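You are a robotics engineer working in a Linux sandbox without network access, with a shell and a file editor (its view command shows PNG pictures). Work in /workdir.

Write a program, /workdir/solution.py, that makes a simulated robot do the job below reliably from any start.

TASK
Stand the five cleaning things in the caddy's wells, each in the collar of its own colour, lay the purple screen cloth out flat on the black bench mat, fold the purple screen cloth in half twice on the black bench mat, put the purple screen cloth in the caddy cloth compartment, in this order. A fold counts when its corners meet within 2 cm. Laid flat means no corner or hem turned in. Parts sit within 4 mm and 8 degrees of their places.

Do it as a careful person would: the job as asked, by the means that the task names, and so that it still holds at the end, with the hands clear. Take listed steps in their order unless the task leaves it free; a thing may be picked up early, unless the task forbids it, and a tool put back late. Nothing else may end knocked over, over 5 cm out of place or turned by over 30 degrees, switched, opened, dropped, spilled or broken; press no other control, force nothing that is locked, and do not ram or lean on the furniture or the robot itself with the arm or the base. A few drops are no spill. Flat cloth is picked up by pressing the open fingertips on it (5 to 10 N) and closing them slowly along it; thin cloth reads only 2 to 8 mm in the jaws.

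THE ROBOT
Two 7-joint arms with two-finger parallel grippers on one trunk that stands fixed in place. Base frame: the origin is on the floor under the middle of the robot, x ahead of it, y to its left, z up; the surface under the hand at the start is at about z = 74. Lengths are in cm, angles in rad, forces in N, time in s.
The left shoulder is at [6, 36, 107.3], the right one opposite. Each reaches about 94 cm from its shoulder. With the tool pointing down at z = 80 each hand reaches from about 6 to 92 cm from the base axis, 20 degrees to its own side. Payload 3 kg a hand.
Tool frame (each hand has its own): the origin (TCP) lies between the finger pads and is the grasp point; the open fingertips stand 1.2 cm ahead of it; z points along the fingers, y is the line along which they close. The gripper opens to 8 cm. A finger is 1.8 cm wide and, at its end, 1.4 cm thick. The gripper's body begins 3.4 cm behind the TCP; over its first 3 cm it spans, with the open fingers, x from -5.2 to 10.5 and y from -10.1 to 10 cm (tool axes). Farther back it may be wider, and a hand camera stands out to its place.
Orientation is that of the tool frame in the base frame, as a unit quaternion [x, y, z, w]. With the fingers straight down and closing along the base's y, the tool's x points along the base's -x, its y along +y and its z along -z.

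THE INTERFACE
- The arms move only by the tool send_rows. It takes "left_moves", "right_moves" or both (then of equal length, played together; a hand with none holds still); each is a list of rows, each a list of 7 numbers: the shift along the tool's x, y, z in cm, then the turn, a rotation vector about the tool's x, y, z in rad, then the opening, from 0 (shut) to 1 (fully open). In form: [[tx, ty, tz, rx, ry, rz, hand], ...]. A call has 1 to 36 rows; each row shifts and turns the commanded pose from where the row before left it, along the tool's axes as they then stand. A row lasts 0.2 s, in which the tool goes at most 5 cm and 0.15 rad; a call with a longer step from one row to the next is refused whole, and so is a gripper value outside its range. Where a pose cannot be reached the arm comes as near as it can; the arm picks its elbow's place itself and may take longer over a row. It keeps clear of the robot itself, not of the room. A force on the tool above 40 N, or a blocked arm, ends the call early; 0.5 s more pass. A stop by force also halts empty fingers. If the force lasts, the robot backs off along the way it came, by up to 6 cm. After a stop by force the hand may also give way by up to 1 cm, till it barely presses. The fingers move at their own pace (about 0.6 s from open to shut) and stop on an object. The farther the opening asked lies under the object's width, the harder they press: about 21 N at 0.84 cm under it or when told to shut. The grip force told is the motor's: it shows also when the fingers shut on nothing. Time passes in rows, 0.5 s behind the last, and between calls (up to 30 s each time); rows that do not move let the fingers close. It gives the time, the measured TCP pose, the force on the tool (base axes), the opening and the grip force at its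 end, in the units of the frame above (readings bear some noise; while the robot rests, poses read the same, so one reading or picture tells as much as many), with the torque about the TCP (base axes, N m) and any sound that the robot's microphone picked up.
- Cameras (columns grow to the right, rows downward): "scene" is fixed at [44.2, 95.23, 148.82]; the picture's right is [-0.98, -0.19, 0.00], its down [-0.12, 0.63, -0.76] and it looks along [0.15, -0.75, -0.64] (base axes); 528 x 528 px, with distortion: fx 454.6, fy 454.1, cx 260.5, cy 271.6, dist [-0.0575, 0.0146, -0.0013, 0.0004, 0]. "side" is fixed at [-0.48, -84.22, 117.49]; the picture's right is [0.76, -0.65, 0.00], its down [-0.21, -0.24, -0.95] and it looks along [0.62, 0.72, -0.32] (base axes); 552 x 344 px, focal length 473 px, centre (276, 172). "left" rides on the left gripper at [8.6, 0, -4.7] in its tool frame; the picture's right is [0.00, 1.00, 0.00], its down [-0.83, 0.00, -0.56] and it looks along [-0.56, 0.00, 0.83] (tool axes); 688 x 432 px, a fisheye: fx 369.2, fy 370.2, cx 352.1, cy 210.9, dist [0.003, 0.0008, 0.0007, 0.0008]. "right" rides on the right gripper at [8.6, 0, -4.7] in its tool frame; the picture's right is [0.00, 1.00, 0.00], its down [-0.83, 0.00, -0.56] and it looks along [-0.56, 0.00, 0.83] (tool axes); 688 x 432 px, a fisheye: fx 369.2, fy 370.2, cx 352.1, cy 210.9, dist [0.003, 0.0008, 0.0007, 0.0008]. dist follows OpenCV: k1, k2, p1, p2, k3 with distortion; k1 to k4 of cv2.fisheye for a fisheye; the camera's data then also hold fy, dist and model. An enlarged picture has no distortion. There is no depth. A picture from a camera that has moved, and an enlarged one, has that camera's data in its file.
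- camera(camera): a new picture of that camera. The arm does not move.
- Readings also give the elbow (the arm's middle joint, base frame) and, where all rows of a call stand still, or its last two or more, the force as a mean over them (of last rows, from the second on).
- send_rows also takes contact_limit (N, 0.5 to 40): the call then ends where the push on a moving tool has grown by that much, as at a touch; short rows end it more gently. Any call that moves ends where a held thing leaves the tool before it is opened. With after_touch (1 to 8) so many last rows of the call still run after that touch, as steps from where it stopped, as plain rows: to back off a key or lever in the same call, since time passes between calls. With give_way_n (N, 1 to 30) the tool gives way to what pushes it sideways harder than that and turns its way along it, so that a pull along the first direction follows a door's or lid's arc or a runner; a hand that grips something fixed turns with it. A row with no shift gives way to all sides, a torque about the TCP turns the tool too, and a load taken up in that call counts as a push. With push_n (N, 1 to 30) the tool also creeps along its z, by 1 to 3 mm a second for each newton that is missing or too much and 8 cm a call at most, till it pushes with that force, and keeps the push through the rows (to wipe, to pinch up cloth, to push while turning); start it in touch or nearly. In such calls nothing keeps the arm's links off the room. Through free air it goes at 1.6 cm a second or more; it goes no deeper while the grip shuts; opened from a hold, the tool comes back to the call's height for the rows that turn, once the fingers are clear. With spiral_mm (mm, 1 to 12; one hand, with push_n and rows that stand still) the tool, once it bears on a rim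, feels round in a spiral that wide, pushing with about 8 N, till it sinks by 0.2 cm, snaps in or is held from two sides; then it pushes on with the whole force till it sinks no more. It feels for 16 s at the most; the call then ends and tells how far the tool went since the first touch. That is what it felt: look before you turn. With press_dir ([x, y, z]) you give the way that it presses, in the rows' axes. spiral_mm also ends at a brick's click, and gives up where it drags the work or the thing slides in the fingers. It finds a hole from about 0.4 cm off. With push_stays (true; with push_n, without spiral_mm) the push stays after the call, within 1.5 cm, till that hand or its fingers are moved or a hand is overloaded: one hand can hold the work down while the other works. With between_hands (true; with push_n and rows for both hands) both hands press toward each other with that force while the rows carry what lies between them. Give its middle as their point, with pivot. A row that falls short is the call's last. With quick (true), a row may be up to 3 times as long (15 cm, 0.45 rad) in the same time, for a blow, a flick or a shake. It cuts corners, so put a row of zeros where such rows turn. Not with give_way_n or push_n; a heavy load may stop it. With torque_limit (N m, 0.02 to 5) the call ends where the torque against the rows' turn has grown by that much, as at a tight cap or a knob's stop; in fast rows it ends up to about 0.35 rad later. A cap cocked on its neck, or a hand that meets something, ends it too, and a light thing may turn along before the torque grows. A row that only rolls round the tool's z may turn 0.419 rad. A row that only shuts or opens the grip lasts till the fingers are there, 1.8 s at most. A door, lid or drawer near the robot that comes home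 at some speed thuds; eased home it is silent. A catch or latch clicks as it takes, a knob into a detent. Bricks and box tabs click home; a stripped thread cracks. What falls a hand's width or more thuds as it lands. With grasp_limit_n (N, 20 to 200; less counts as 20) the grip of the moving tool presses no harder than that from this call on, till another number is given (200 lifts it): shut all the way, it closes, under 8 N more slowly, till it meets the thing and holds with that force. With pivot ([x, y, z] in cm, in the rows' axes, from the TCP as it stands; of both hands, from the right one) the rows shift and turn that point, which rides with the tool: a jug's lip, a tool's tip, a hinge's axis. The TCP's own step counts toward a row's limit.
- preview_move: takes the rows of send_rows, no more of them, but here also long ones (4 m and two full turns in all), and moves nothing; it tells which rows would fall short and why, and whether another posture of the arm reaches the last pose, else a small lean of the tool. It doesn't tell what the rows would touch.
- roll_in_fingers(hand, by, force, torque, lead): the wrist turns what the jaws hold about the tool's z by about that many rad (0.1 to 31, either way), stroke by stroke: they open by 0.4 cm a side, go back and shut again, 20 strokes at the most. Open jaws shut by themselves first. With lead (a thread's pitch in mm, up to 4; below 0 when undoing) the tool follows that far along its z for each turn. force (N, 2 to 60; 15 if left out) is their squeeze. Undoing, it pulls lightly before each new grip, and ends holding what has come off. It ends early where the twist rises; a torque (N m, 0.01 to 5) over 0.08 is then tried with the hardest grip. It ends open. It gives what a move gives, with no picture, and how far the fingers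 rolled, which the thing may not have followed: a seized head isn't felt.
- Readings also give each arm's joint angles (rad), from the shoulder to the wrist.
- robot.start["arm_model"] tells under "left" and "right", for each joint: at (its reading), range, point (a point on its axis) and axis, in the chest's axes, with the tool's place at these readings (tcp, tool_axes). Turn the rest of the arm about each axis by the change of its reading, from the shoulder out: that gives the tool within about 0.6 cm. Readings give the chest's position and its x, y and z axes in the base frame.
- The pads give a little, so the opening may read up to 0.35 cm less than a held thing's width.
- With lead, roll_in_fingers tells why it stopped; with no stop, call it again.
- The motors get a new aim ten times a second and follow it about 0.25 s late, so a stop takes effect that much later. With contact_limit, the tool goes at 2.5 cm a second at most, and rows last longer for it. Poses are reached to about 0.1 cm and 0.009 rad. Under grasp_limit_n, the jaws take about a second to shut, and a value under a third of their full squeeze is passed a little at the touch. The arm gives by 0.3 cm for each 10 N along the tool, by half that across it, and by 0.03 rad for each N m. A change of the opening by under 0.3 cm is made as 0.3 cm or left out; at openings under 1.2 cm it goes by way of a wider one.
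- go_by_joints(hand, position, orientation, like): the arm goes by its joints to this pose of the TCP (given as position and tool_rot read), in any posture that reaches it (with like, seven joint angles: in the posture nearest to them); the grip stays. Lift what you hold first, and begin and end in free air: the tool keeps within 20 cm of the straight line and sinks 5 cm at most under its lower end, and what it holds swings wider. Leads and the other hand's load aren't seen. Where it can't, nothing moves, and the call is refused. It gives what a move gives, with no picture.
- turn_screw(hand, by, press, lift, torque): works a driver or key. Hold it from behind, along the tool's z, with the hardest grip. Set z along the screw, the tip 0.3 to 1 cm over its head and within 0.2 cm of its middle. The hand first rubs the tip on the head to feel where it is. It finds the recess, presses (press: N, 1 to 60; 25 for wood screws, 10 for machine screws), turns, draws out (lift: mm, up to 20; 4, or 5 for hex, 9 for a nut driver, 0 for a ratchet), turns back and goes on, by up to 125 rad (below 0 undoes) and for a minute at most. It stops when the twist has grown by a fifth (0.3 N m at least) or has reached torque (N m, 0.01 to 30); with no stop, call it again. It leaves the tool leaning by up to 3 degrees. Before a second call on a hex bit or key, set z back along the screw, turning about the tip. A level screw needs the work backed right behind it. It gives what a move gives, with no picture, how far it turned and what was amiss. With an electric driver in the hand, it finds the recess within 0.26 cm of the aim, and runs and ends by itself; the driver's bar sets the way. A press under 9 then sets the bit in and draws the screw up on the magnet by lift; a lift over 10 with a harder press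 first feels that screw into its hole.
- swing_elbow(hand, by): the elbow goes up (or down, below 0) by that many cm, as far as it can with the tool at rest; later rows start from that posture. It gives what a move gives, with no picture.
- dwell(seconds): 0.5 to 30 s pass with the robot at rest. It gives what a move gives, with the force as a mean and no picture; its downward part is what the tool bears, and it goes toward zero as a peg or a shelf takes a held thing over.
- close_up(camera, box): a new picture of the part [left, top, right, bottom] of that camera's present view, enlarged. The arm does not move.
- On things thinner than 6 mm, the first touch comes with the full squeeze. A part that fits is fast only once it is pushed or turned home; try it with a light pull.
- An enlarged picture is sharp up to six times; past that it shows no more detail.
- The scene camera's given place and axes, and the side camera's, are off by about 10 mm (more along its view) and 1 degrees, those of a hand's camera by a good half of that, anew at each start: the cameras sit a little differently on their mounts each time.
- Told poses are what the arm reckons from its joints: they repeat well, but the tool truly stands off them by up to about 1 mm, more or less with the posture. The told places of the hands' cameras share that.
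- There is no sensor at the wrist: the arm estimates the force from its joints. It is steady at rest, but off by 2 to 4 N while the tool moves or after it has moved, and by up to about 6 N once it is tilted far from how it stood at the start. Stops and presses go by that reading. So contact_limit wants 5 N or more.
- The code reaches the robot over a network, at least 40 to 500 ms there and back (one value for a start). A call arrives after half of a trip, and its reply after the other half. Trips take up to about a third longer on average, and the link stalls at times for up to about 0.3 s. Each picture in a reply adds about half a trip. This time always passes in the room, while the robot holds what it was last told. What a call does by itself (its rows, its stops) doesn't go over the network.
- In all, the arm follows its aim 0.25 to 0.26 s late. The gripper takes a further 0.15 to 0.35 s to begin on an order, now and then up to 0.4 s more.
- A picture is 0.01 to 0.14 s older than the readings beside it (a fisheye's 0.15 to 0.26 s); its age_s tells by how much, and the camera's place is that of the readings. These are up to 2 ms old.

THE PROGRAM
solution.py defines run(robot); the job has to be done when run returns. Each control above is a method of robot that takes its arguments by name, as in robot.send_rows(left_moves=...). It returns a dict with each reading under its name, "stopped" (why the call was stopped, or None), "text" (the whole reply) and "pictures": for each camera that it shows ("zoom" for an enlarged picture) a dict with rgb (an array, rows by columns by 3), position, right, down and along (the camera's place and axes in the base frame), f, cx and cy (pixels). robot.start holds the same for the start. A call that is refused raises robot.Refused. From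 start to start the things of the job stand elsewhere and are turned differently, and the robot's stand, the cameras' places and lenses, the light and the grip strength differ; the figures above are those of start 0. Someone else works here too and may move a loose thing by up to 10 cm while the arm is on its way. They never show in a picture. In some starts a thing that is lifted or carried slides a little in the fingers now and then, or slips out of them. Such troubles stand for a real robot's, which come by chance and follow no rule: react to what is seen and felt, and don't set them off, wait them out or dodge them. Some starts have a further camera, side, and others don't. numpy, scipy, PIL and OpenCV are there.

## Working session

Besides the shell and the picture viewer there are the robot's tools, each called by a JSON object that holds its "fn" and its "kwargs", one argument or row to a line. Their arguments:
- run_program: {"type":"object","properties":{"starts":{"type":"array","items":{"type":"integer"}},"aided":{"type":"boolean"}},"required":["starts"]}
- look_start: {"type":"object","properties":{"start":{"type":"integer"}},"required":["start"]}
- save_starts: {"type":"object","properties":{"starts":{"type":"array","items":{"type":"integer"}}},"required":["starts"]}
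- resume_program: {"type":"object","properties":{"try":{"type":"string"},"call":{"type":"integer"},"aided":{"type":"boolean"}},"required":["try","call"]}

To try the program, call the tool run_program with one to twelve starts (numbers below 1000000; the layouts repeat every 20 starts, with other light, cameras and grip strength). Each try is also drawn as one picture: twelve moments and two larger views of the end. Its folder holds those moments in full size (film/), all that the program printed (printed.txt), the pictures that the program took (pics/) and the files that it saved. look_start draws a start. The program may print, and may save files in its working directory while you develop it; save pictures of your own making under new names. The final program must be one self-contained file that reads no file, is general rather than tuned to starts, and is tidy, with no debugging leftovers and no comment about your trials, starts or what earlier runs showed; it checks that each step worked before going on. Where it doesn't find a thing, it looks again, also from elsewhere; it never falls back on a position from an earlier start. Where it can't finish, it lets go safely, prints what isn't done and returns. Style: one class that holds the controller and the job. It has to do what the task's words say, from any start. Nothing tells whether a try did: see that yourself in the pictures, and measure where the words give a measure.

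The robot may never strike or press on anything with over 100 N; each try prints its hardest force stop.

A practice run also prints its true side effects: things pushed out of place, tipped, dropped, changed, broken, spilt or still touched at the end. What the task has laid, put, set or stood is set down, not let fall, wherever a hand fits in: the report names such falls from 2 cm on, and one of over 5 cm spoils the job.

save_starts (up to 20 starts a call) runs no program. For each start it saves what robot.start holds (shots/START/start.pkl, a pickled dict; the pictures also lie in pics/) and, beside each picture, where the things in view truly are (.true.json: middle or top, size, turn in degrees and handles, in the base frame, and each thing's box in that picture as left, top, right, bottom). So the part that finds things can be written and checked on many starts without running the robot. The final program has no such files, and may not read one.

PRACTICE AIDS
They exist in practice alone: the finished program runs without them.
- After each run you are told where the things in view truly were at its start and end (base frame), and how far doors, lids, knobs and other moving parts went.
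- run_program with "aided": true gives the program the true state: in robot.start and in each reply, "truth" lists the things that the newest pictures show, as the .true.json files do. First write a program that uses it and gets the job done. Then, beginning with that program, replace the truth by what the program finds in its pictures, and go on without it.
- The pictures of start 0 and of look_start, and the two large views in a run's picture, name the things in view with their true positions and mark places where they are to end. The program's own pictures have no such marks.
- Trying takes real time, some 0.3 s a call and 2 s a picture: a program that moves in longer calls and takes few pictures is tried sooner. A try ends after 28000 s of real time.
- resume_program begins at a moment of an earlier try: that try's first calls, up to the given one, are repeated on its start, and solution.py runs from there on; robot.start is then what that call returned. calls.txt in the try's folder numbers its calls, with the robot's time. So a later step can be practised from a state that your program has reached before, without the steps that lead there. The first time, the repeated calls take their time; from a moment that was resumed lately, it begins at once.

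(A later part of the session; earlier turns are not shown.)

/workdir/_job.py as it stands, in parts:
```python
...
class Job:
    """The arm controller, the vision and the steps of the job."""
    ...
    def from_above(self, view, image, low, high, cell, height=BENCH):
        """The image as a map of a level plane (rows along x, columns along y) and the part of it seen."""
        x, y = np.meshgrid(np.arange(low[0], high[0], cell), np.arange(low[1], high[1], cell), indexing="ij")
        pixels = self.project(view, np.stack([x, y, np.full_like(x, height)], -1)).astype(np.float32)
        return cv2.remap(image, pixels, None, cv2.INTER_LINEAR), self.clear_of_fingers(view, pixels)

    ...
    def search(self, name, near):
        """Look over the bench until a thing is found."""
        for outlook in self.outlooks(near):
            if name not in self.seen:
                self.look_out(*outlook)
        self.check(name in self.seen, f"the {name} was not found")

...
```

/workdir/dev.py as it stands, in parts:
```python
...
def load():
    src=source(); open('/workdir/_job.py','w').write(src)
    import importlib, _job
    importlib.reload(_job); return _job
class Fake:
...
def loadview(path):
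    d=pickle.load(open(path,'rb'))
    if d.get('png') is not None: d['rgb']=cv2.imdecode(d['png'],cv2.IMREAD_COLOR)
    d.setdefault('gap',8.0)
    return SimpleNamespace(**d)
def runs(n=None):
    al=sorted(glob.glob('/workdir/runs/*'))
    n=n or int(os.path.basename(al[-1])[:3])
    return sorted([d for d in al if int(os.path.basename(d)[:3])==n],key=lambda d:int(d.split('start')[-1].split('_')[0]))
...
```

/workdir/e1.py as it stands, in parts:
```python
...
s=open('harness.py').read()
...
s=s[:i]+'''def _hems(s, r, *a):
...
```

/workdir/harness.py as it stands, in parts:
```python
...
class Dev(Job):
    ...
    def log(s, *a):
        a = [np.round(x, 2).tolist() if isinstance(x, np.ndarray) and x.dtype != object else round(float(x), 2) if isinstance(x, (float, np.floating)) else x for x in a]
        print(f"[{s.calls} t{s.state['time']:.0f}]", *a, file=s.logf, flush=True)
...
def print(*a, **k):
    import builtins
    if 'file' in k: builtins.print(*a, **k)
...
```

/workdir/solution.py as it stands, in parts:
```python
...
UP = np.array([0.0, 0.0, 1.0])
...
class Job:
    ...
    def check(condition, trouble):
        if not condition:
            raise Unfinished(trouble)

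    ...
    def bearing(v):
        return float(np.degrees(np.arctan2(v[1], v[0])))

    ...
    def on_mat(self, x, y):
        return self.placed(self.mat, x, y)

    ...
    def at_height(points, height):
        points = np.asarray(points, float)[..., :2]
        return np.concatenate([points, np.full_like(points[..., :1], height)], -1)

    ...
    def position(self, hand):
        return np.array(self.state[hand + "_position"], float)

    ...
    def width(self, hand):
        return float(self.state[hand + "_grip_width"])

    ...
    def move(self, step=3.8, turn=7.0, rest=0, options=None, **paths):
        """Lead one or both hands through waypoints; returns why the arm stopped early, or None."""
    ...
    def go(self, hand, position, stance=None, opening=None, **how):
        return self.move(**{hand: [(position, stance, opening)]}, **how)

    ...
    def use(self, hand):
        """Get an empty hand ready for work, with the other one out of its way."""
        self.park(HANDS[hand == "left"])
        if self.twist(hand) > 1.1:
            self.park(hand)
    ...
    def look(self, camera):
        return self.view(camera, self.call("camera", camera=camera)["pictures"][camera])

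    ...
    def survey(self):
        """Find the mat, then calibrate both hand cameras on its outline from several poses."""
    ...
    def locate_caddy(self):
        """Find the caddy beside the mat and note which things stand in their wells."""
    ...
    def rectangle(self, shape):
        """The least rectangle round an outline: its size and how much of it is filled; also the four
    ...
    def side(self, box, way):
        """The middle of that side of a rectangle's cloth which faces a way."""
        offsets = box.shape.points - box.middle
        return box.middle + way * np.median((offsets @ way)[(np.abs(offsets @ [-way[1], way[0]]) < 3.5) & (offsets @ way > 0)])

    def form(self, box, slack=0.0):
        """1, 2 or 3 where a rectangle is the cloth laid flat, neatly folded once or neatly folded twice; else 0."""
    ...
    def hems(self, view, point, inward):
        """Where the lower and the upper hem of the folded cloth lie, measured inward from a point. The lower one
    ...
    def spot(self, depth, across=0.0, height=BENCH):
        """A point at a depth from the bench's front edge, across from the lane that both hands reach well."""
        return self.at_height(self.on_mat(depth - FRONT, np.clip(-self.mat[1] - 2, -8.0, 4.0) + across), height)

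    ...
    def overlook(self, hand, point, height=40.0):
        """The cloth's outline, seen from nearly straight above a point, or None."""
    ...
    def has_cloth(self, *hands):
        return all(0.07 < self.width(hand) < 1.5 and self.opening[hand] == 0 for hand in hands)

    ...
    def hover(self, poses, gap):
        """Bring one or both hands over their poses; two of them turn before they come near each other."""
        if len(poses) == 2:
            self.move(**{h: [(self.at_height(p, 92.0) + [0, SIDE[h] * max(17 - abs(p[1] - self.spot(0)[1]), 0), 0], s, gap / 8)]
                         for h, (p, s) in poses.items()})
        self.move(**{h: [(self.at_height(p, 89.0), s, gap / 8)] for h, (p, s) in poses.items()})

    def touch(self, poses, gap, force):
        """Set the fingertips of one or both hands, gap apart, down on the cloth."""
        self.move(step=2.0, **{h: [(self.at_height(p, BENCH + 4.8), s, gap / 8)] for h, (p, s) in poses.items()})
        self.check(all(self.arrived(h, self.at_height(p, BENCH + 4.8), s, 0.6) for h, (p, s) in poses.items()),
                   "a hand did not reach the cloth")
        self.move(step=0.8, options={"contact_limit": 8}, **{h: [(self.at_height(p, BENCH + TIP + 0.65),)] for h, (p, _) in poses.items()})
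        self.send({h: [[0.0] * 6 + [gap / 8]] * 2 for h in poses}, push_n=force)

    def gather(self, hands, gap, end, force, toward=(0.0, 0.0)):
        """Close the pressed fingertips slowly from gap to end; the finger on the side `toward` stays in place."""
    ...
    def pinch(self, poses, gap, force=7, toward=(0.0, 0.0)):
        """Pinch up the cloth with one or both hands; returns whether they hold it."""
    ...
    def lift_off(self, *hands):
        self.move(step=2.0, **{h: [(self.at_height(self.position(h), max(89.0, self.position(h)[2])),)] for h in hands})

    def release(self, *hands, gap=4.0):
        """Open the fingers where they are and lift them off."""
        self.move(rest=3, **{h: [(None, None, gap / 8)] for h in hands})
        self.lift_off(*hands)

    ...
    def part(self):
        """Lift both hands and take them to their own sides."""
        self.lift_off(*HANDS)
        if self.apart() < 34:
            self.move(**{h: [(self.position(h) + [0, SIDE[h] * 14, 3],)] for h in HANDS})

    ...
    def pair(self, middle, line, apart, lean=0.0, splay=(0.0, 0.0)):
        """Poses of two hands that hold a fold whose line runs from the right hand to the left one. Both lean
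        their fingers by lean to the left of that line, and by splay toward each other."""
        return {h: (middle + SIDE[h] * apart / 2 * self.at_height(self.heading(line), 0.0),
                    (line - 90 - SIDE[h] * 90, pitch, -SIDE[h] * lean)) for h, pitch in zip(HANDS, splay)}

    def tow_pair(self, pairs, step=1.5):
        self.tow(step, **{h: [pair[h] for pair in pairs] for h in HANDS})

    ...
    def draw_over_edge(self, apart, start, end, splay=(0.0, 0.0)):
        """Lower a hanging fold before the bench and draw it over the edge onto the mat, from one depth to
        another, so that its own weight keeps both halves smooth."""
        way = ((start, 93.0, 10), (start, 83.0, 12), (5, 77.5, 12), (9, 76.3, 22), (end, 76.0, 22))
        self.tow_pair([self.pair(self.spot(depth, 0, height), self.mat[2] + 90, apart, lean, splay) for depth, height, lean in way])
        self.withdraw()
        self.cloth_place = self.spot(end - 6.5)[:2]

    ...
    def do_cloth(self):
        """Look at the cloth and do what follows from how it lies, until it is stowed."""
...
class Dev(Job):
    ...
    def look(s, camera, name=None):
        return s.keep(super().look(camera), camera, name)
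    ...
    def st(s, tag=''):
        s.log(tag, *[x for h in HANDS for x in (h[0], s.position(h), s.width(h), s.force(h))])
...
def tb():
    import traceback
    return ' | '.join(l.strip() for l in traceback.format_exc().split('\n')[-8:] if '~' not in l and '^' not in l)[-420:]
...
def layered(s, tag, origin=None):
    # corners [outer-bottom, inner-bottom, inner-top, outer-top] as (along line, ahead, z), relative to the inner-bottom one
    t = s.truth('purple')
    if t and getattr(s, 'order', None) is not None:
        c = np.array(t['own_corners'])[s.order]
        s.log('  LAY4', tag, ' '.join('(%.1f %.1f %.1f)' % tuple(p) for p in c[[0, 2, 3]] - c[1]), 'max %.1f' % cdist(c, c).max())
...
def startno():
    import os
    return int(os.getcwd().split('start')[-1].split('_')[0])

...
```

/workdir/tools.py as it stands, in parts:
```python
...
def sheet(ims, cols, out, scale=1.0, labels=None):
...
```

View /workdir/v/b.png

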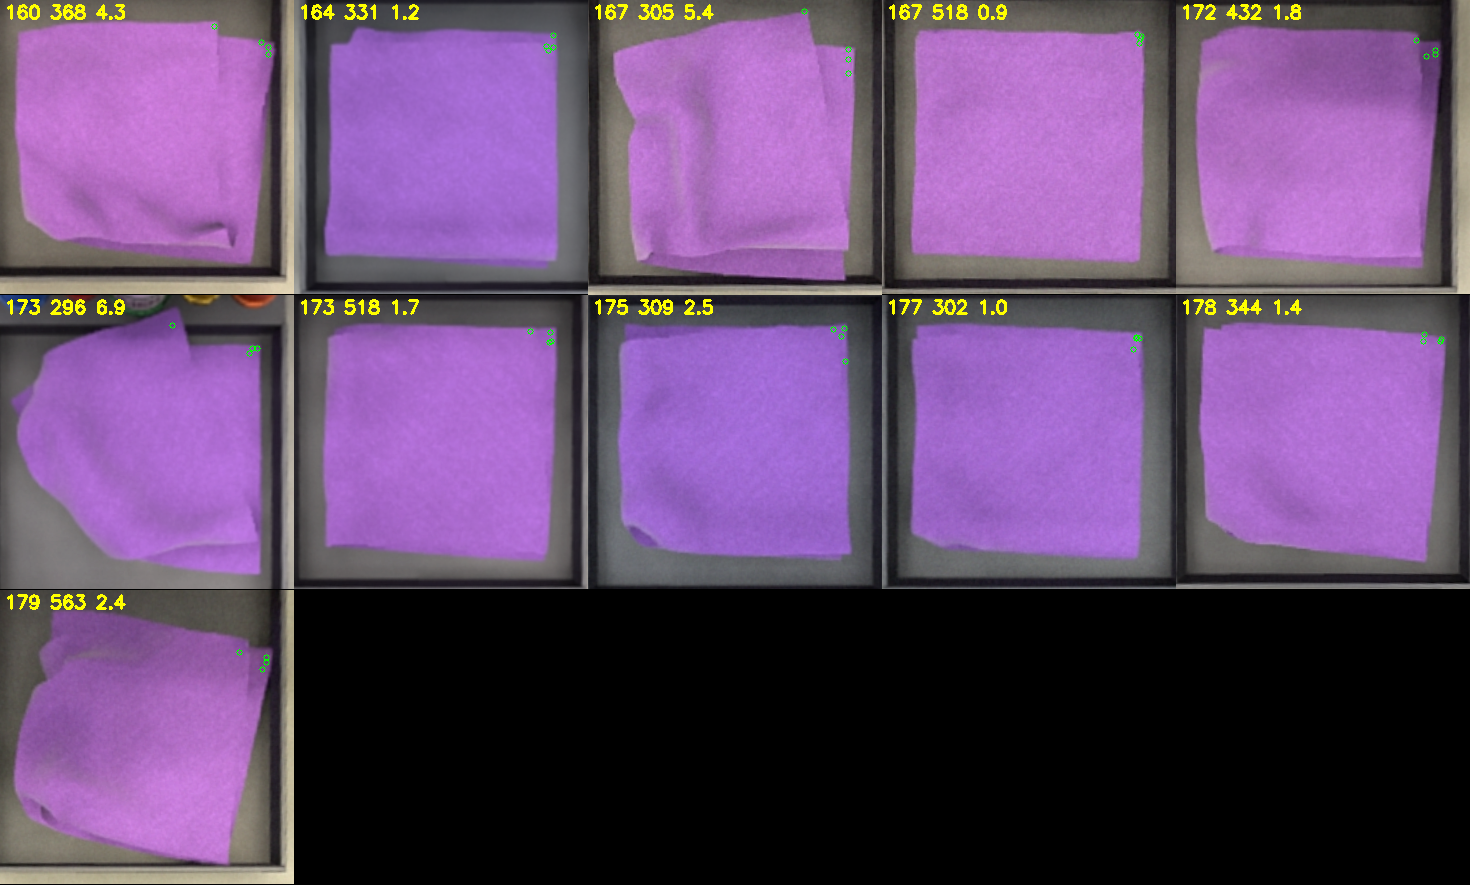

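View /workdir/v/a.png

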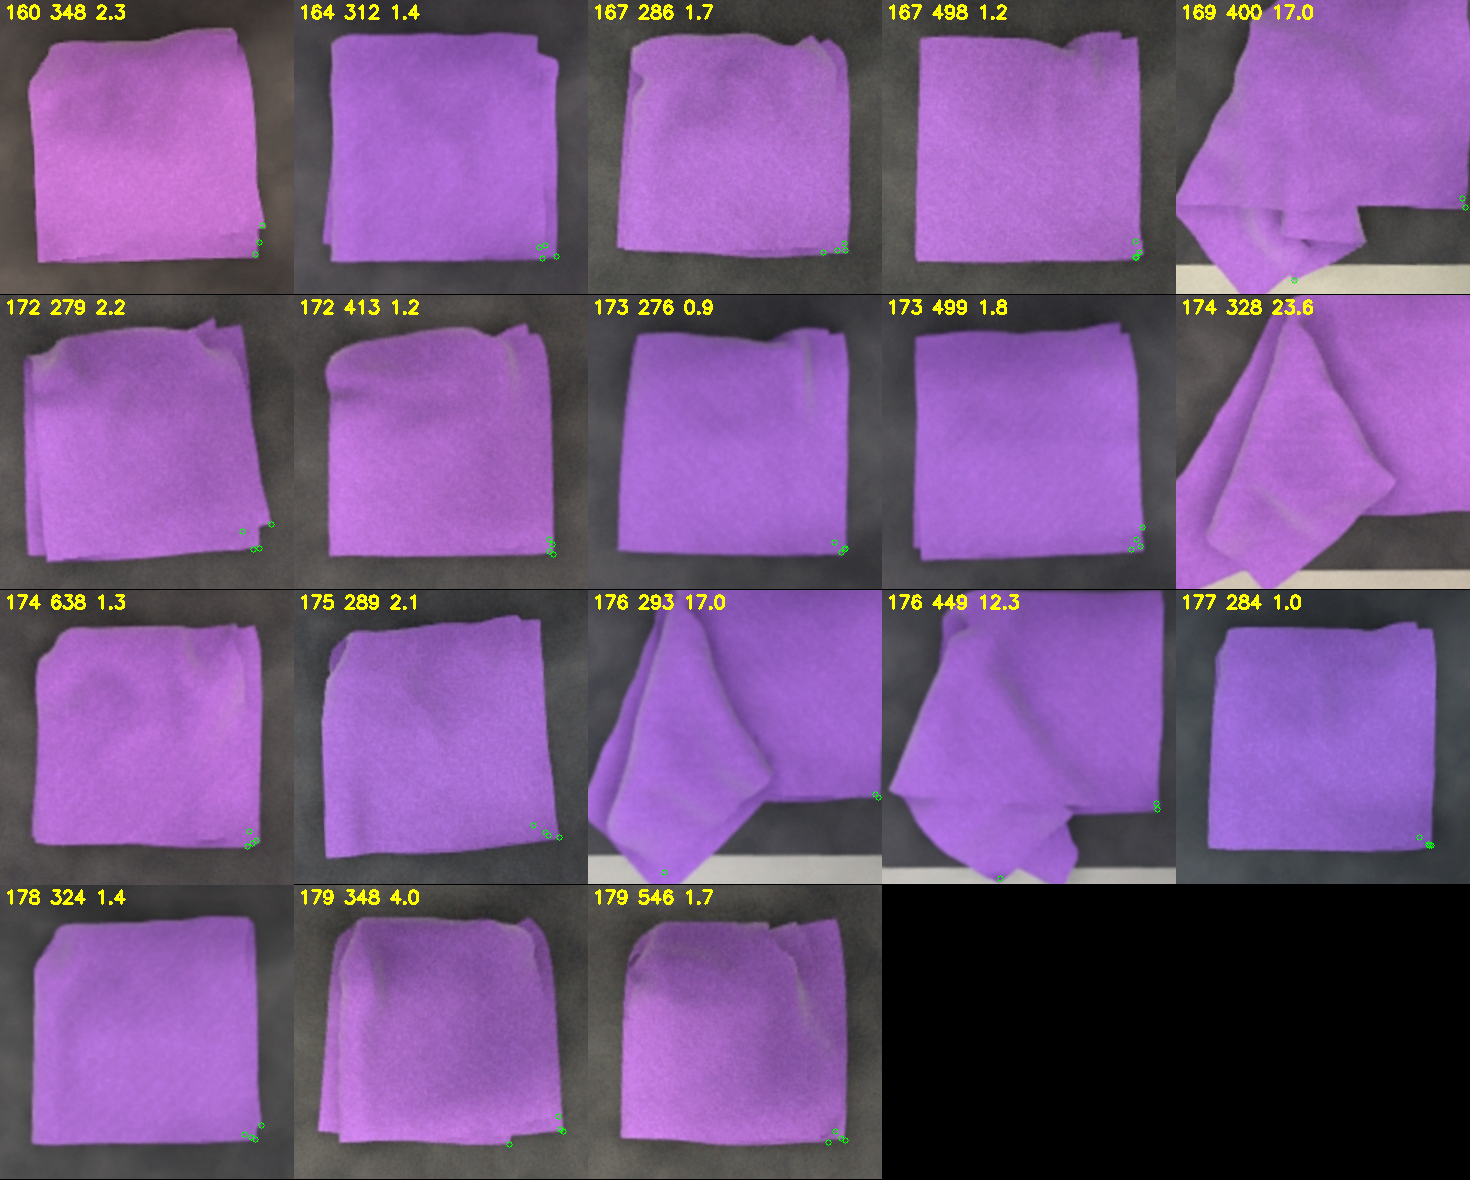

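```bash
cd /workdir; cat > sw.py <<'EOF'
import sys,re
from dev import runs
for n in map(int,sys.argv[1].split(',')):
  for d in runs(n):
    L=open(d+'/log.txt').read().split('\n')
    for i,l in enumerate(L):
        if 'STOW done' in l:
            p=[x.split('] ',1)[1] for x in L[i-5:i] if 'pinch' in x]
            b=[x for x in L[i-8:i] if 'BOX' in x][-1]; a=[x for x in L[i:i+3] if 'BOX' in x]
            f=lambda x: re.search(r'top ([\d.]+) d \[.*, ([\d.]+)\]',x).groups()
            print(n,d.split('start')[-1],'before',f(b),p,'after',a and f(a[0]))
EOF
python3 sw.py 55,57,58; ls exp*.py; grep -n "LAY4 strip\|LAY4 rucked" runs/058_start{169,176,174,179,175,160}/log.txt | cut -c1-140; sed -i 's/bare (\[-\\d.\]+)/bare (\\S+)/' rk.py; cat > rk.py <<'EOF'
from dev import *
from tools import sheet
import re
J=load(); ims=[];lab=[]
for n in map(int,sys.argv[1].split(',')):
  for d in runs(n):
    if len(sys.argv)>2 and d.split('start')[-1] not in sys.argv[2].split(','): continue
    last=None
    for l in open(d+'/log.txt'):
        m=re.match(r'\[(\d+) t\d+\]\s+HEMS lower ([-\d.]+) bare (\S+)',l)
        if not m: continue
        if m[1]==last: lab[-1]+=' '+m[3]; continue
        last=m[1]
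        v=loadview(d+f'/v{int(m[1]):03d}_right.pkl'); j=J.Job(Fake(0)); j.mount,j.mat,j.balance=v.mount,v.mat,v.balance
        c=np.array(v.state['right_position'][:2])-[1,0]; half=np.array([6,7]); k=24
        im,seen=j.from_above(v,v.rgb,c-half,c+half,1/k,74.1); im=np.ascontiguousarray(im[::-1,::-1])
        im=np.clip(im*(225/np.percentile(im[...,2],97)),0,255).astype(np.uint8)
        ims.append(im); lab.append(f"{d.split('start')[-1]}/{m[1]} lo {m[2]} b {m[3]}")
sheet(ims[:16],4,'v/a.png',1.0,lab[:16])
EOF
python3 rk.py 58 169,174,176,179
```

```text
55 40 before ('75.8', '2.1') ['pinch ok l 0.19 22.0'] after ('76.4', '2.4')
55 41 before ('76.5', '1.3') ['pinch ok l 0.21 36.9'] after ('77.4', '1.1')
55 42 before ('76.0', '1.3') ['pinch ok l 0.3 7.3'] after ('76.7', '0.9')
55 43 before ('76.7', '1.4') ['pinch ok l 0.28 38.8'] after ('76.8', '0.9')
55 45 before ('75.9', '1.4') ['pinch ok l 0.22 37.9'] after ('77.1', '1.3')
55 46 before ('76.0', '1.1') ['pinch ok l 0.2 42.2'] after ('76.5', '1.5')
55 47 before ('76.0', '1.4') ['pinch ok l 0.28 35.1'] after ('76.6', '1.1')
55 48 before ('77.3', '1.2') ['pinch ok l 0.22 42.9'] after ('77.4', '0.8')
55 50 before ('76.1', '1.0') ['pinch ok l 0.31 21.2'] after ('76.4', '0.7')
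55 51 before ('75.9', '1.2') ['pinch ok l 0.2 42.3'] after ('76.5', '0.9')
57 120 before ('76.5', '1.7') ['pinch ok l 0.18 36.1'] after ('76.4', '1.8')
57 124 before ('75.9', '1.9') ['pinch ok l 0.26 41.6'] after ('76.6', '1.6')
57 127 before ('76.4', '1.4') ['pinch ok l 0.22 36.8'] after ('75.9', '1.0')
57 129 before ('75.7', '1.3') ['pinch ok l 0.19 22.3'] after ('76.9', '1.8')
57 134 before ('75.9', '1.1') ['pinch ok l 0.2 13.3'] after ('76.7', '1.0')
57 144 before ('76.3', '1.0') ['pinch ok l 0.4 5.0'] after ('76.7', '0.9')
57 147 before ('76.2', '1.4') ['pinch ok l 0.22 33.9'] after ('77.5', '1.2')
57 149 before ('77.5', '3.9') ['pinch ok l 0.41 6.9'] after ('77.4', '2.0')
57 154 before ('75.8', '1.2') ['pinch ok l 0.18 4.4'] after ('76.5', '1.9')
57 154 before ('76.2', '1.3') ['pinch ok l 0.18 9.5'] after ('76.5', '1.5')
57 158 before ('76.7', '4.7') ['pinch ok l 0.25 42.2'] after ('76.9', '5.3')
58 160 before ('76.6', '2.3') ['pinch ok l 0.18 31.1'] after ('77.2', '4.3')
58 164 before ('75.8', '1.4') ['pinch ok l 0.24 35.2'] after ('76.4', '1.2')
58 167 before ('76.6', '1.7') ['pinch ok l 0.17 39.3'] after ('77.4', '5.4')
58 167 before ('76.0', '1.2') ['pinch ok l 0.34 9.2'] after ('76.0', '0.9')
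58 172 before ('76.6', '1.2') ['pinch ok l 0.28 6.9'] after ('77.1', '1.8')
58 173 before ('76.4', '0.9') ['pinch ok l 0.19 13.2'] after ('77.6', '6.9')
58 173 before ('75.3', '1.8') ['pinch ok l 0.16 36.8'] after ('76.0', '1.7')
58 175 before ('76.9', '2.1') ['pinch ok l 0.22 39.3'] after ('77.2', '2.5')
58 177 before ('75.7', '1.0') ['pinch ok l 0.34 8.8'] after ('76.4', '1.0')
58 178 before ('76.6', '1.4') ['pinch ok l 0.18 41.0'] after ('76.9', '1.4')
58 179 before ('77.0', '1.7') ['pinch ok l 0.17 38.3'] after ('77.4', '2.4')
exp1.py
exp2.py
exp3.py
exp4.py
exp5.py
exp_prepA.py
exp_spread.py
runs/058_start169/log.txt:60:[370 t882]   LAY4 strip (0.2 -0.6 0.1) (-0.1 31.3 -0.1) (0.2 30.4 0.5) max 31.9
runs/058_start169/log.txt:64:[379 t902]   LAY4 rucked (-0.1 -0.1 0.2) (-0.3 31.2 -0.2) (-0.1 29.3 0.3) max 31.3
runs/058_start176/log.txt:37:[245 t533]   LAY4 strip (-0.9 1.1 0.1) (-2.0 31.4 0.0) (-2.0 32.2 0.0) max 32.3
runs/058_start176/log.txt:47:[275 t602]   LAY4 rucked (-1.0 1.2 0.1) (-2.0 31.4 0.0) (-2.1 32.1 0.0) max 32.2
runs/058_start176/log.txt:73:[400 t936]   LAY4 strip (0.0 0.1 0.1) (-0.2 31.5 -0.2) (0.1 31.3 1.0) max 31.5
runs/058_start176/log.txt:83:[431 t1007]   LAY4 rucked (-0.1 0.3 0.0) (-0.2 31.5 -0.3) (0.0 31.0 0.8) max 31.5
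runs/058_start174/log.txt:43:[300 t639]   LAY4 strip (0.1 -0.2 0.1) (-0.1 31.5 0.2) (0.0 31.4 0.3) max 31.7
runs/058_start174/log.txt:47:[309 t657]   LAY4 rucked (0.0 0.1 0.2) (-0.1 31.5 0.2) (-0.1 31.1 0.3) max 31.5
runs/058_start174/log.txt:109:[612 t1419]   LAY4 strip (0.1 -0.4 0.2) (0.0 31.3 0.3) (0.1 31.0 0.4) max 31.7
runs/058_start174/log.txt:113:[620 t1437]   LAY4 rucked (-0.3 0.5 0.2) (-0.1 31.2 0.3) (-0.1 30.2 0.4) max 31.2
runs/058_start179/log.txt:34:[254 t588]   LAY4 strip (0.4 0.8 0.6) (2.2 32.1 0.0) (0.3 31.2 0.7) max 32.2
runs/058_start179/log.txt:38:[263 t609]   LAY4 rucked (0.2 1.3 0.6) (2.0 31.7 0.0) (0.2 31.2 0.7) max 31.8
runs/058_start179/log.txt:50:[321 t759]   LAY4 strip (0.5 0.5 0.5) (0.1 31.6 0.1) (0.1 31.7 0.2) max 31.7
runs/058_start179/log.txt:54:[329 t779]   LAY4 rucked (0.3 1.9 0.5) (0.1 31.4 0.2) (-0.2 30.8 0.1) max 31.4
runs/058_start179/log.txt:92:[519 t1305]   LAY4 strip (-0.1 -0.1 0.0) (-0.1 31.5 0.0) (0.6 31.1 1.3) max 31.6
runs/058_start179/log.txt:96:[528 t1326]   LAY4 rucked (-0.3 0.6 0.1) (-0.1 31.5 0.0) (0.2 30.6 1.1) max 31.5
runs/058_start175/log.txt:37:[262 t561]   LAY4 strip (0.4 0.3 0.1) (0.5 31.2 0.1) (0.4 31.3 0.4) max 31.3
runs/058_start175/log.txt:41:[271 t580]   LAY4 rucked (0.2 0.9 0.1) (0.5 31.2 0.1) (0.2 30.9 0.2) max 31.2
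runs/058_start160/log.txt:48:[320 t744]   LAY4 strip (0.0 -0.2 0.1) (0.1 31.5 0.4) (0.1 31.3 0.7) max 31.7
runs/058_start160/log.txt:52:[329 t763]   LAY4 rucked (-0.4 0.7 0.1) (0.1 31.5 0.6) (-0.3 29.7 0.6) max 31.5
```

View /workdir/v/a.png

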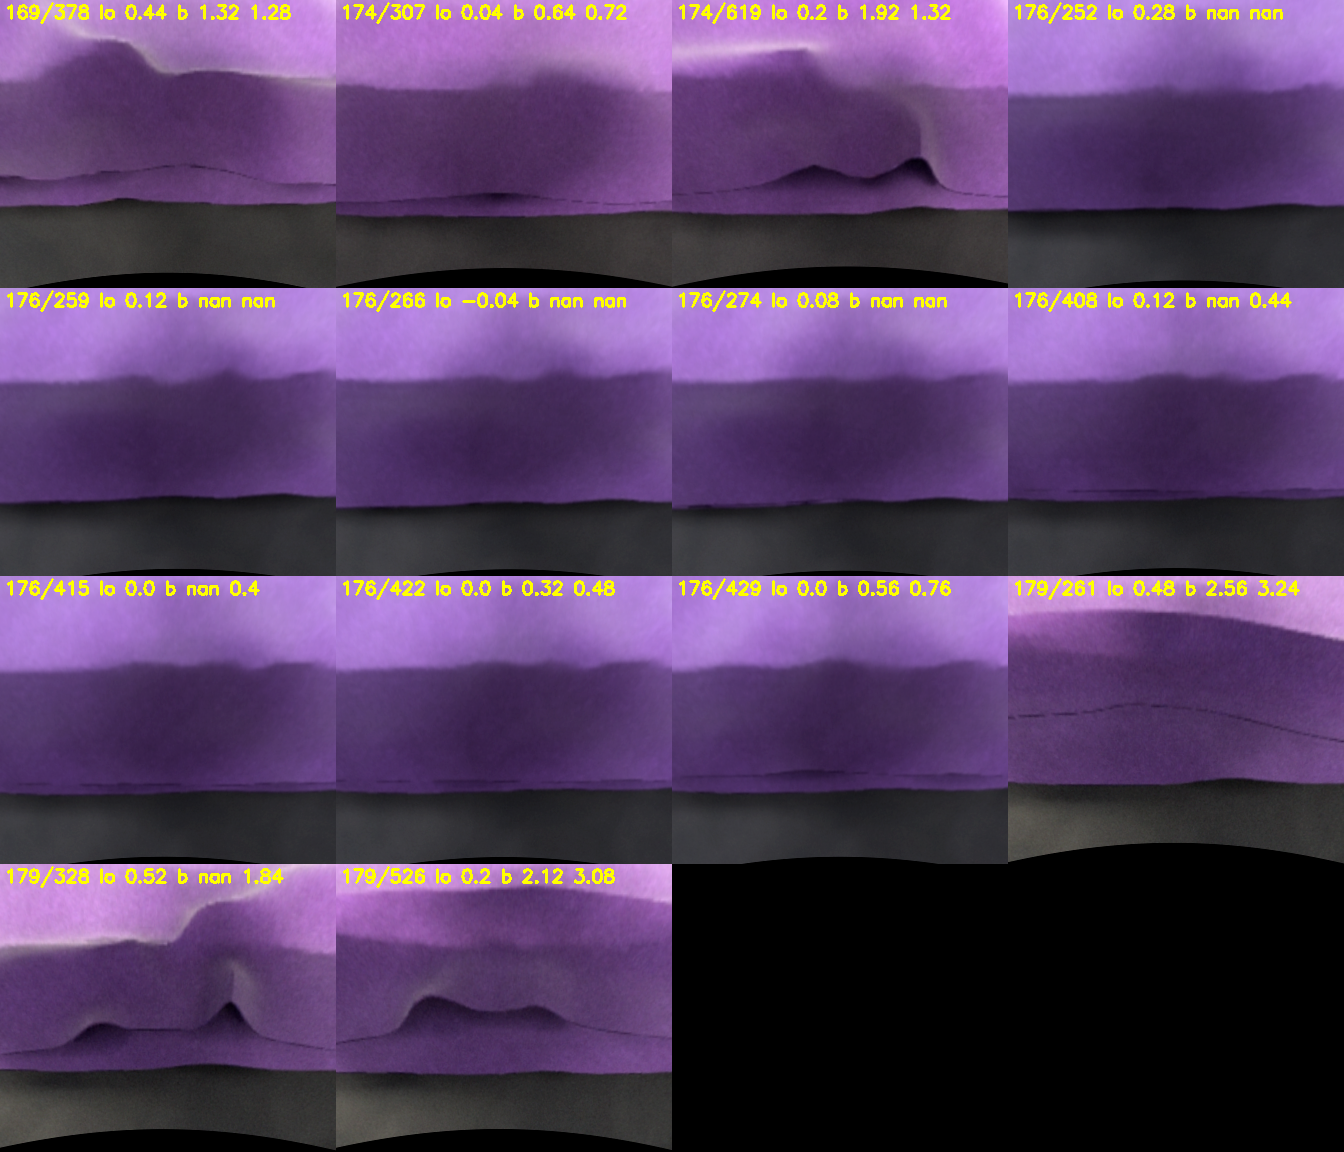

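```bash
cd /workdir; cat exp2.py exp3.py exp4.py | head -90; cat seq.py
```

```text
def hung(s, apart):
    layered(s, 'hung')
    if s.TILT:
        s.move(step=1.5, left=[(s.position('left') + [0, -apart * (1 - np.cos(s.TILT)), apart * np.sin(s.TILT)],)], right=[(None,)])
        Job.shake(s, *HANDS)
        s.move(step=1.5, rest=2, left=[(s.position('left') - [0, -apart * (1 - np.cos(s.TILT)), apart * np.sin(s.TILT)],)], right=[(None,)])
        layered(s, 'tilted')
Dev.hung = hung
def fold_once(s, box):
    for ends in box.tips[:2], box.tips[2:]:
        if np.linalg.norm(ends[0] - ends[1]) < CLOTH + 0.0:
            s.log('  hem', np.linalg.norm(ends[0] - ends[1])); s.tauten(ends); box = s.rectangle(s.find_cloth())
    Job.fold_once(s, box); s.log('FOLD_ONCE done')
Dev.fold_once = fold_once
def run(robot):
    j = Dev(robot); n = startno(); j.cap = 720
    j.TILT = (0, 0.5)[n % 2]; j.log('TILT', j.TILT)
    try:
        j.survey(); j.locate_caddy(); j.cloth_place = j.on_mat(-3, -41)
        while True:
            j.do_cloth(); j.log('DONE')
    except Exception as e:
        j.log(tb())
    j.log('END')
def run(robot):
    j = Dev(robot); j.cap = 9999; n = startno()
    try:
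        if n == 6:
            j.restore('048_start6/v141_right'); j.cloth_place = np.array([51.0, 0.0]); j.stage = 2
            box = j.rectangle(j.find_cloth(34.0))
            j.fold_again(box)
            box = j.rectangle(j.find_cloth(34.0))
        else:
            j.restore({21: '051_start21/v057_left', 32: '051_start32/v057_left'}[n]); name = 'yellow swab tube'
            j.stocked = ['green polish jar']; j.seen['green polish jar'] = SimpleNamespace(foot=j.at_height(j.well(THINGS['green polish jar']), WELL_FLOOR), axis=UP, standing=True)
            j.scan('left')
            for _ in range(5):
                if name not in j.stocked: j.advance(name)
    except Exception as e:
        j.log(tb())
    j.log('END')
DROPS = {0: ('green', 'left', 0.62), 1: ('red', 'left', 0.62), 2: ('blue', 'right', 0.2), 3: ('blue', 'left', 0.25),
         4: ('orange', 'right', 0.25), 5: ('yellow', 'left', 0.62), 6: ('red', 'left', 0.3), 7: ('green', 'left', 0.25),
         8: ('blue', 'left', 0.8), 9: ('orange', 'left', 0.62), 10: ('yellow', 'right', 0.25), 11: ('red', 'left', 0.85)}
STARTS = [64, 84, 104, 69, 89, 109, 74, 94, 114, 60, 78, 67]
def run(robot):
    j = Dev(robot); n = startno(); j.cap = 1150
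    what, hand, frac = DROPS[STARTS.index(n)]; armed = [True, False]
    def carry(h, held, route, stance):
        armed[1] = armed[0] and what in held.name and h == hand
        return Dev.carry(j, h, held, route, stance)
    def send(rows, **o):
        import inspect
        f = inspect.stack()[1]
        if armed[1] and f.function == 'move' and f.frame.f_locals['step'] == 2.5:
            armed[:] = [False, False]; r = rows[hand]; k = max(1, int(len(r) * frac) - 2)
            r = r[:k] + [[*x[:6], (j.width(hand) + 1.2) / 8] for x in r[k:k + 3]]
            Dev.send(j, {hand: r}); j.call('dwell', seconds=1.5); Job.look(j, 'scene')
            j.log('DROPPED', what, 'from', j.position(hand), 'now', j.pose_truth(what), (j.truth(what) or {}).get('turn'))
            j.state['stopped'] = 'dropped'
            return 'dropped'
        return Dev.send(j, rows, **o)
    j.carry, j.send = carry, send
    def hang():
        Job.look(j, 'scene'); t = j.truth('purple')
        return t and np.round(np.sort(j.position('right')[2] - np.array(t['own_corners'])[:, 2]), 1).tolist()
    def shake(hands, way, cycles):
        steps = [-0.5] + [1, -1] * cycles + [0.5, 0]
        j.send({h: [[*(s * np.array(way) @ j.orientation(h)).tolist(), 0, 0, 0, 0] for s in steps] for h in hands}, quick=True)
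        Job.pause(j)
    def pause():
        import inspect
        where = inspect.stack()[1].function
        Job.pause(j)
        if where == 'toss': return
        hands = [h for h in HANDS if j.has_cloth(h)]; out = [hang()]
        ways = [(0, 0, 9.0), (9.0, 0, 0)]
        if n % 3 == 0: ways = ways[::-1]
        for way in ways:
            shake(hands, way, 4); out += ['V' if way[2] else 'H', hang()]
        j.log('HANG', where, *out)
    j.pause = pause
    try:
        j.survey(); j.find_things()
        try: j.stock_caddy()
        except Unfinished as e: j.log(tb())
        j.cloth_place = j.heap[:, :2].mean(0) if len(j.heap) else None
        j.cap = min(j.cap, j.state['time'] + 620)
        j.do_cloth(); j.log('DONE')
    except Exception as e:
import sys,re,dev
n=int(sys.argv[1])
for d in dev.runs(n):
    out=[]
    L=open(d+'/log.txt').read().split('\n')
    k=next((i for i,l in enumerate(L) if 'STOCK_CADDY' in l),-1)
    for l in L[k+1:]:
        m=re.match(r'\[(\d+) t(\d+)\]\s+(.*)',l)
        if not m: continue
        c,t,x=m.groups()
        if x.startswith('trailing'):
            g=re.search(r'\] (\d+) ([\d.]+) dist ([\d.]+) err (\S+)',x); out.append(f"{float(g[3]):.0f}/{g[4]}")
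        elif x.startswith('BOX'):
            g=re.search(r'open (\S+)',x); dd=re.search(r' d \[(.*?)\]',x); 
            out.append(f"\n  {c}:B{x[4]}({g and g[1]})" + (f"d{dd[1].split(', ')[-1] if x[4]=='3' else dd[1].split(', ')[1]}" if dd and x[4] in '23' else ''))
        elif x.startswith('stretch'): out.append('s'+x.split()[1][:4])
        elif x.startswith('TROUBLE'): out.append('!'+'_'.join(x.split()[-3:]))
        elif x.startswith('pinch F'): out.append('pf')
        elif x.startswith('STOP'): out.append('STOP40' if '40 N' in x else 'LOST' if 'left the tool' in x else 'BLOCK')
        elif x.endswith('done'): out.append(x.split()[0].lower())
        elif x.startswith(('DONE','END')): out.append(x+t)
    print(d.split('_')[-1],' '.join(out[:int(sys.argv[2]) if len(sys.argv)>2 else 999]).replace('\n  ','| '))
```

```bash
cd /workdir; cat > exp6.py <<'EOF'
def measure(s, hem, box, tag):
    view = s.look("right")
    lower, upper = np.transpose([Job.hems(s, view, hem + aside * box.leftward, box.inward) for aside in (-2.8, 0, 2.8)])
    s.log('  MEAS', tag, lower, upper - lower); layered(s, tag)
    return lower[[0, 2]].max(), np.nan_to_num(np.fmin(upper[0], upper[2]) - lower[[0, 2]].max())
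def fold_again(s, box):
    line, hem, crease = s.bearing(box.inward), s.side(box, -box.inward), s.side(box, box.inward)
    far = {"left": (crease - 1.3 * box.inward, (line - 180, 10, 0))}
    if s.VAR == 'A':
        s.use("right")
        for ruck in (1.4, 1.2, 1.2):
            poses = {"right": (crease - 5.9 * box.inward, (line + 90, 0, 0))}
            s.hover(poses, 4.5); s.touch(poses, 4.5, 5); s.gather(poses, 4.5, 4.5 - ruck, 5, box.inward)
            s.move(step=1.5, rest=2, right=[(s.at_height(s.position("right"), 83.0),), (s.at_height(hem + 4 * box.inward, 83.0), (line, 18))])
            lower, bare = measure(s, hem, box, 'ruck'); hem = hem + lower * box.inward
            if bare > 0.7: break
        s.lift_off("right")
        poses = {**far, "right": (hem + 0.9 * box.inward, (line, 18, 0))}
        s.hover(poses, 4.5); s.check(s.pinch(poses, 4.5), "the folded cloth could not be pinched")
    else:
        upper = {"left": (crease - 4.4 * box.inward, (line - 180, 18, 0))}
        s.hover({**upper, "right": (hem - 1.0 * box.inward, (line, 18, 0))}, 4.5)
        s.go("right", s.at_height(hem, 84.0), rest=1)
        measure(s, hem, box, 'flat')
        s.check(s.pinch(upper, 4.0), "the upper layer could not be pinched"); s.st('  upper')
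        first, _ = measure(s, hem, box, 'pinched'); drawn = 0.0; lower = first
        while drawn - (lower - first) < 0.8 and drawn < 2.4:
            step = 1.05 - drawn + (lower - first); drawn += step
            s.go("left", s.position("left") + s.at_height(step * box.inward, 0.0), step=0.4, rest=2)
            lower, bare = measure(s, hem, box, 'drawn %.1f' % drawn)
        s.check(s.pinch({"right": (hem + (lower + 0.9) * box.inward, (line, 18, 0))}, 4.5), "the lower hem could not be pinched"); s.st('  lower')
        if s.VAR == 'B':
            s.move(step=1.0, rest=3, left=[(s.position("left") - 0.8 * UP, None, 4.5 / 8)])
            s.go("left", s.position("left") + 3.5 * UP, step=1.0)
            s.check(s.pinch(far, 4.5), "the crease could not be pinched")
    apart, middle = s.apart(), (s.position("left") + s.position("right")) / 2
    splay = (18, 18) if s.VAR == 'C' else (10, 15)
    s.tow_pair([s.pair(s.at_height(middle, 93.0), turned, apart, 0, splay) for turned in np.linspace(line + 10, 90, 9)])
    s.draw_over_edge(apart, max(-5.5, 27.0 - s.spot(0)[0]), 21.5, splay)
    s.part()
Job.fold_again = fold_again
def grip_roll(s, place, lean):
    shape = s.overlook("left", place, 30.0)
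    s.check(shape and s.form(s.rectangle(shape), 1.0) == 3, "the packet no longer lay as it was left")
    box = s.rectangle(shape); gap = 5.0 if s.DEEP or lean != 8 else 4.0
    poses = {"left": (s.side(box, box.inward) + (lean / 15 + 1.3 - gap / 2) * box.inward, (s.bearing(box.inward) - 90, 0, -lean))}
    s.hover(poses, gap); s.log('  GAP', gap, lean)
    if s.pinch(poses, gap, 7, -box.inward) and s.width('left') < 0.2 and lean == 8:
        s.release('left'); return False
    return s.has_cloth('left')
Job.grip_roll = grip_roll
def run(robot):
    j = Dev(robot); n = startno(); j.cap = 640
    j.VAR = 'ABC'[(n // 20 - 10) % 3]; j.DEEP = n % 2; j.log('VAR', j.VAR, j.DEEP)
    try:
        j.survey(); j.locate_caddy(); j.cloth_place = j.on_mat(-3, -41)
        j.do_cloth(); j.log('DONE')
    except Exception as e:
        j.log(tb())
    j.log('END')
EOF
python3 dev.py exp6.py; python3 -c "import ast;ast.parse(open('solution.py').read())"
```

```text
(no output)
```

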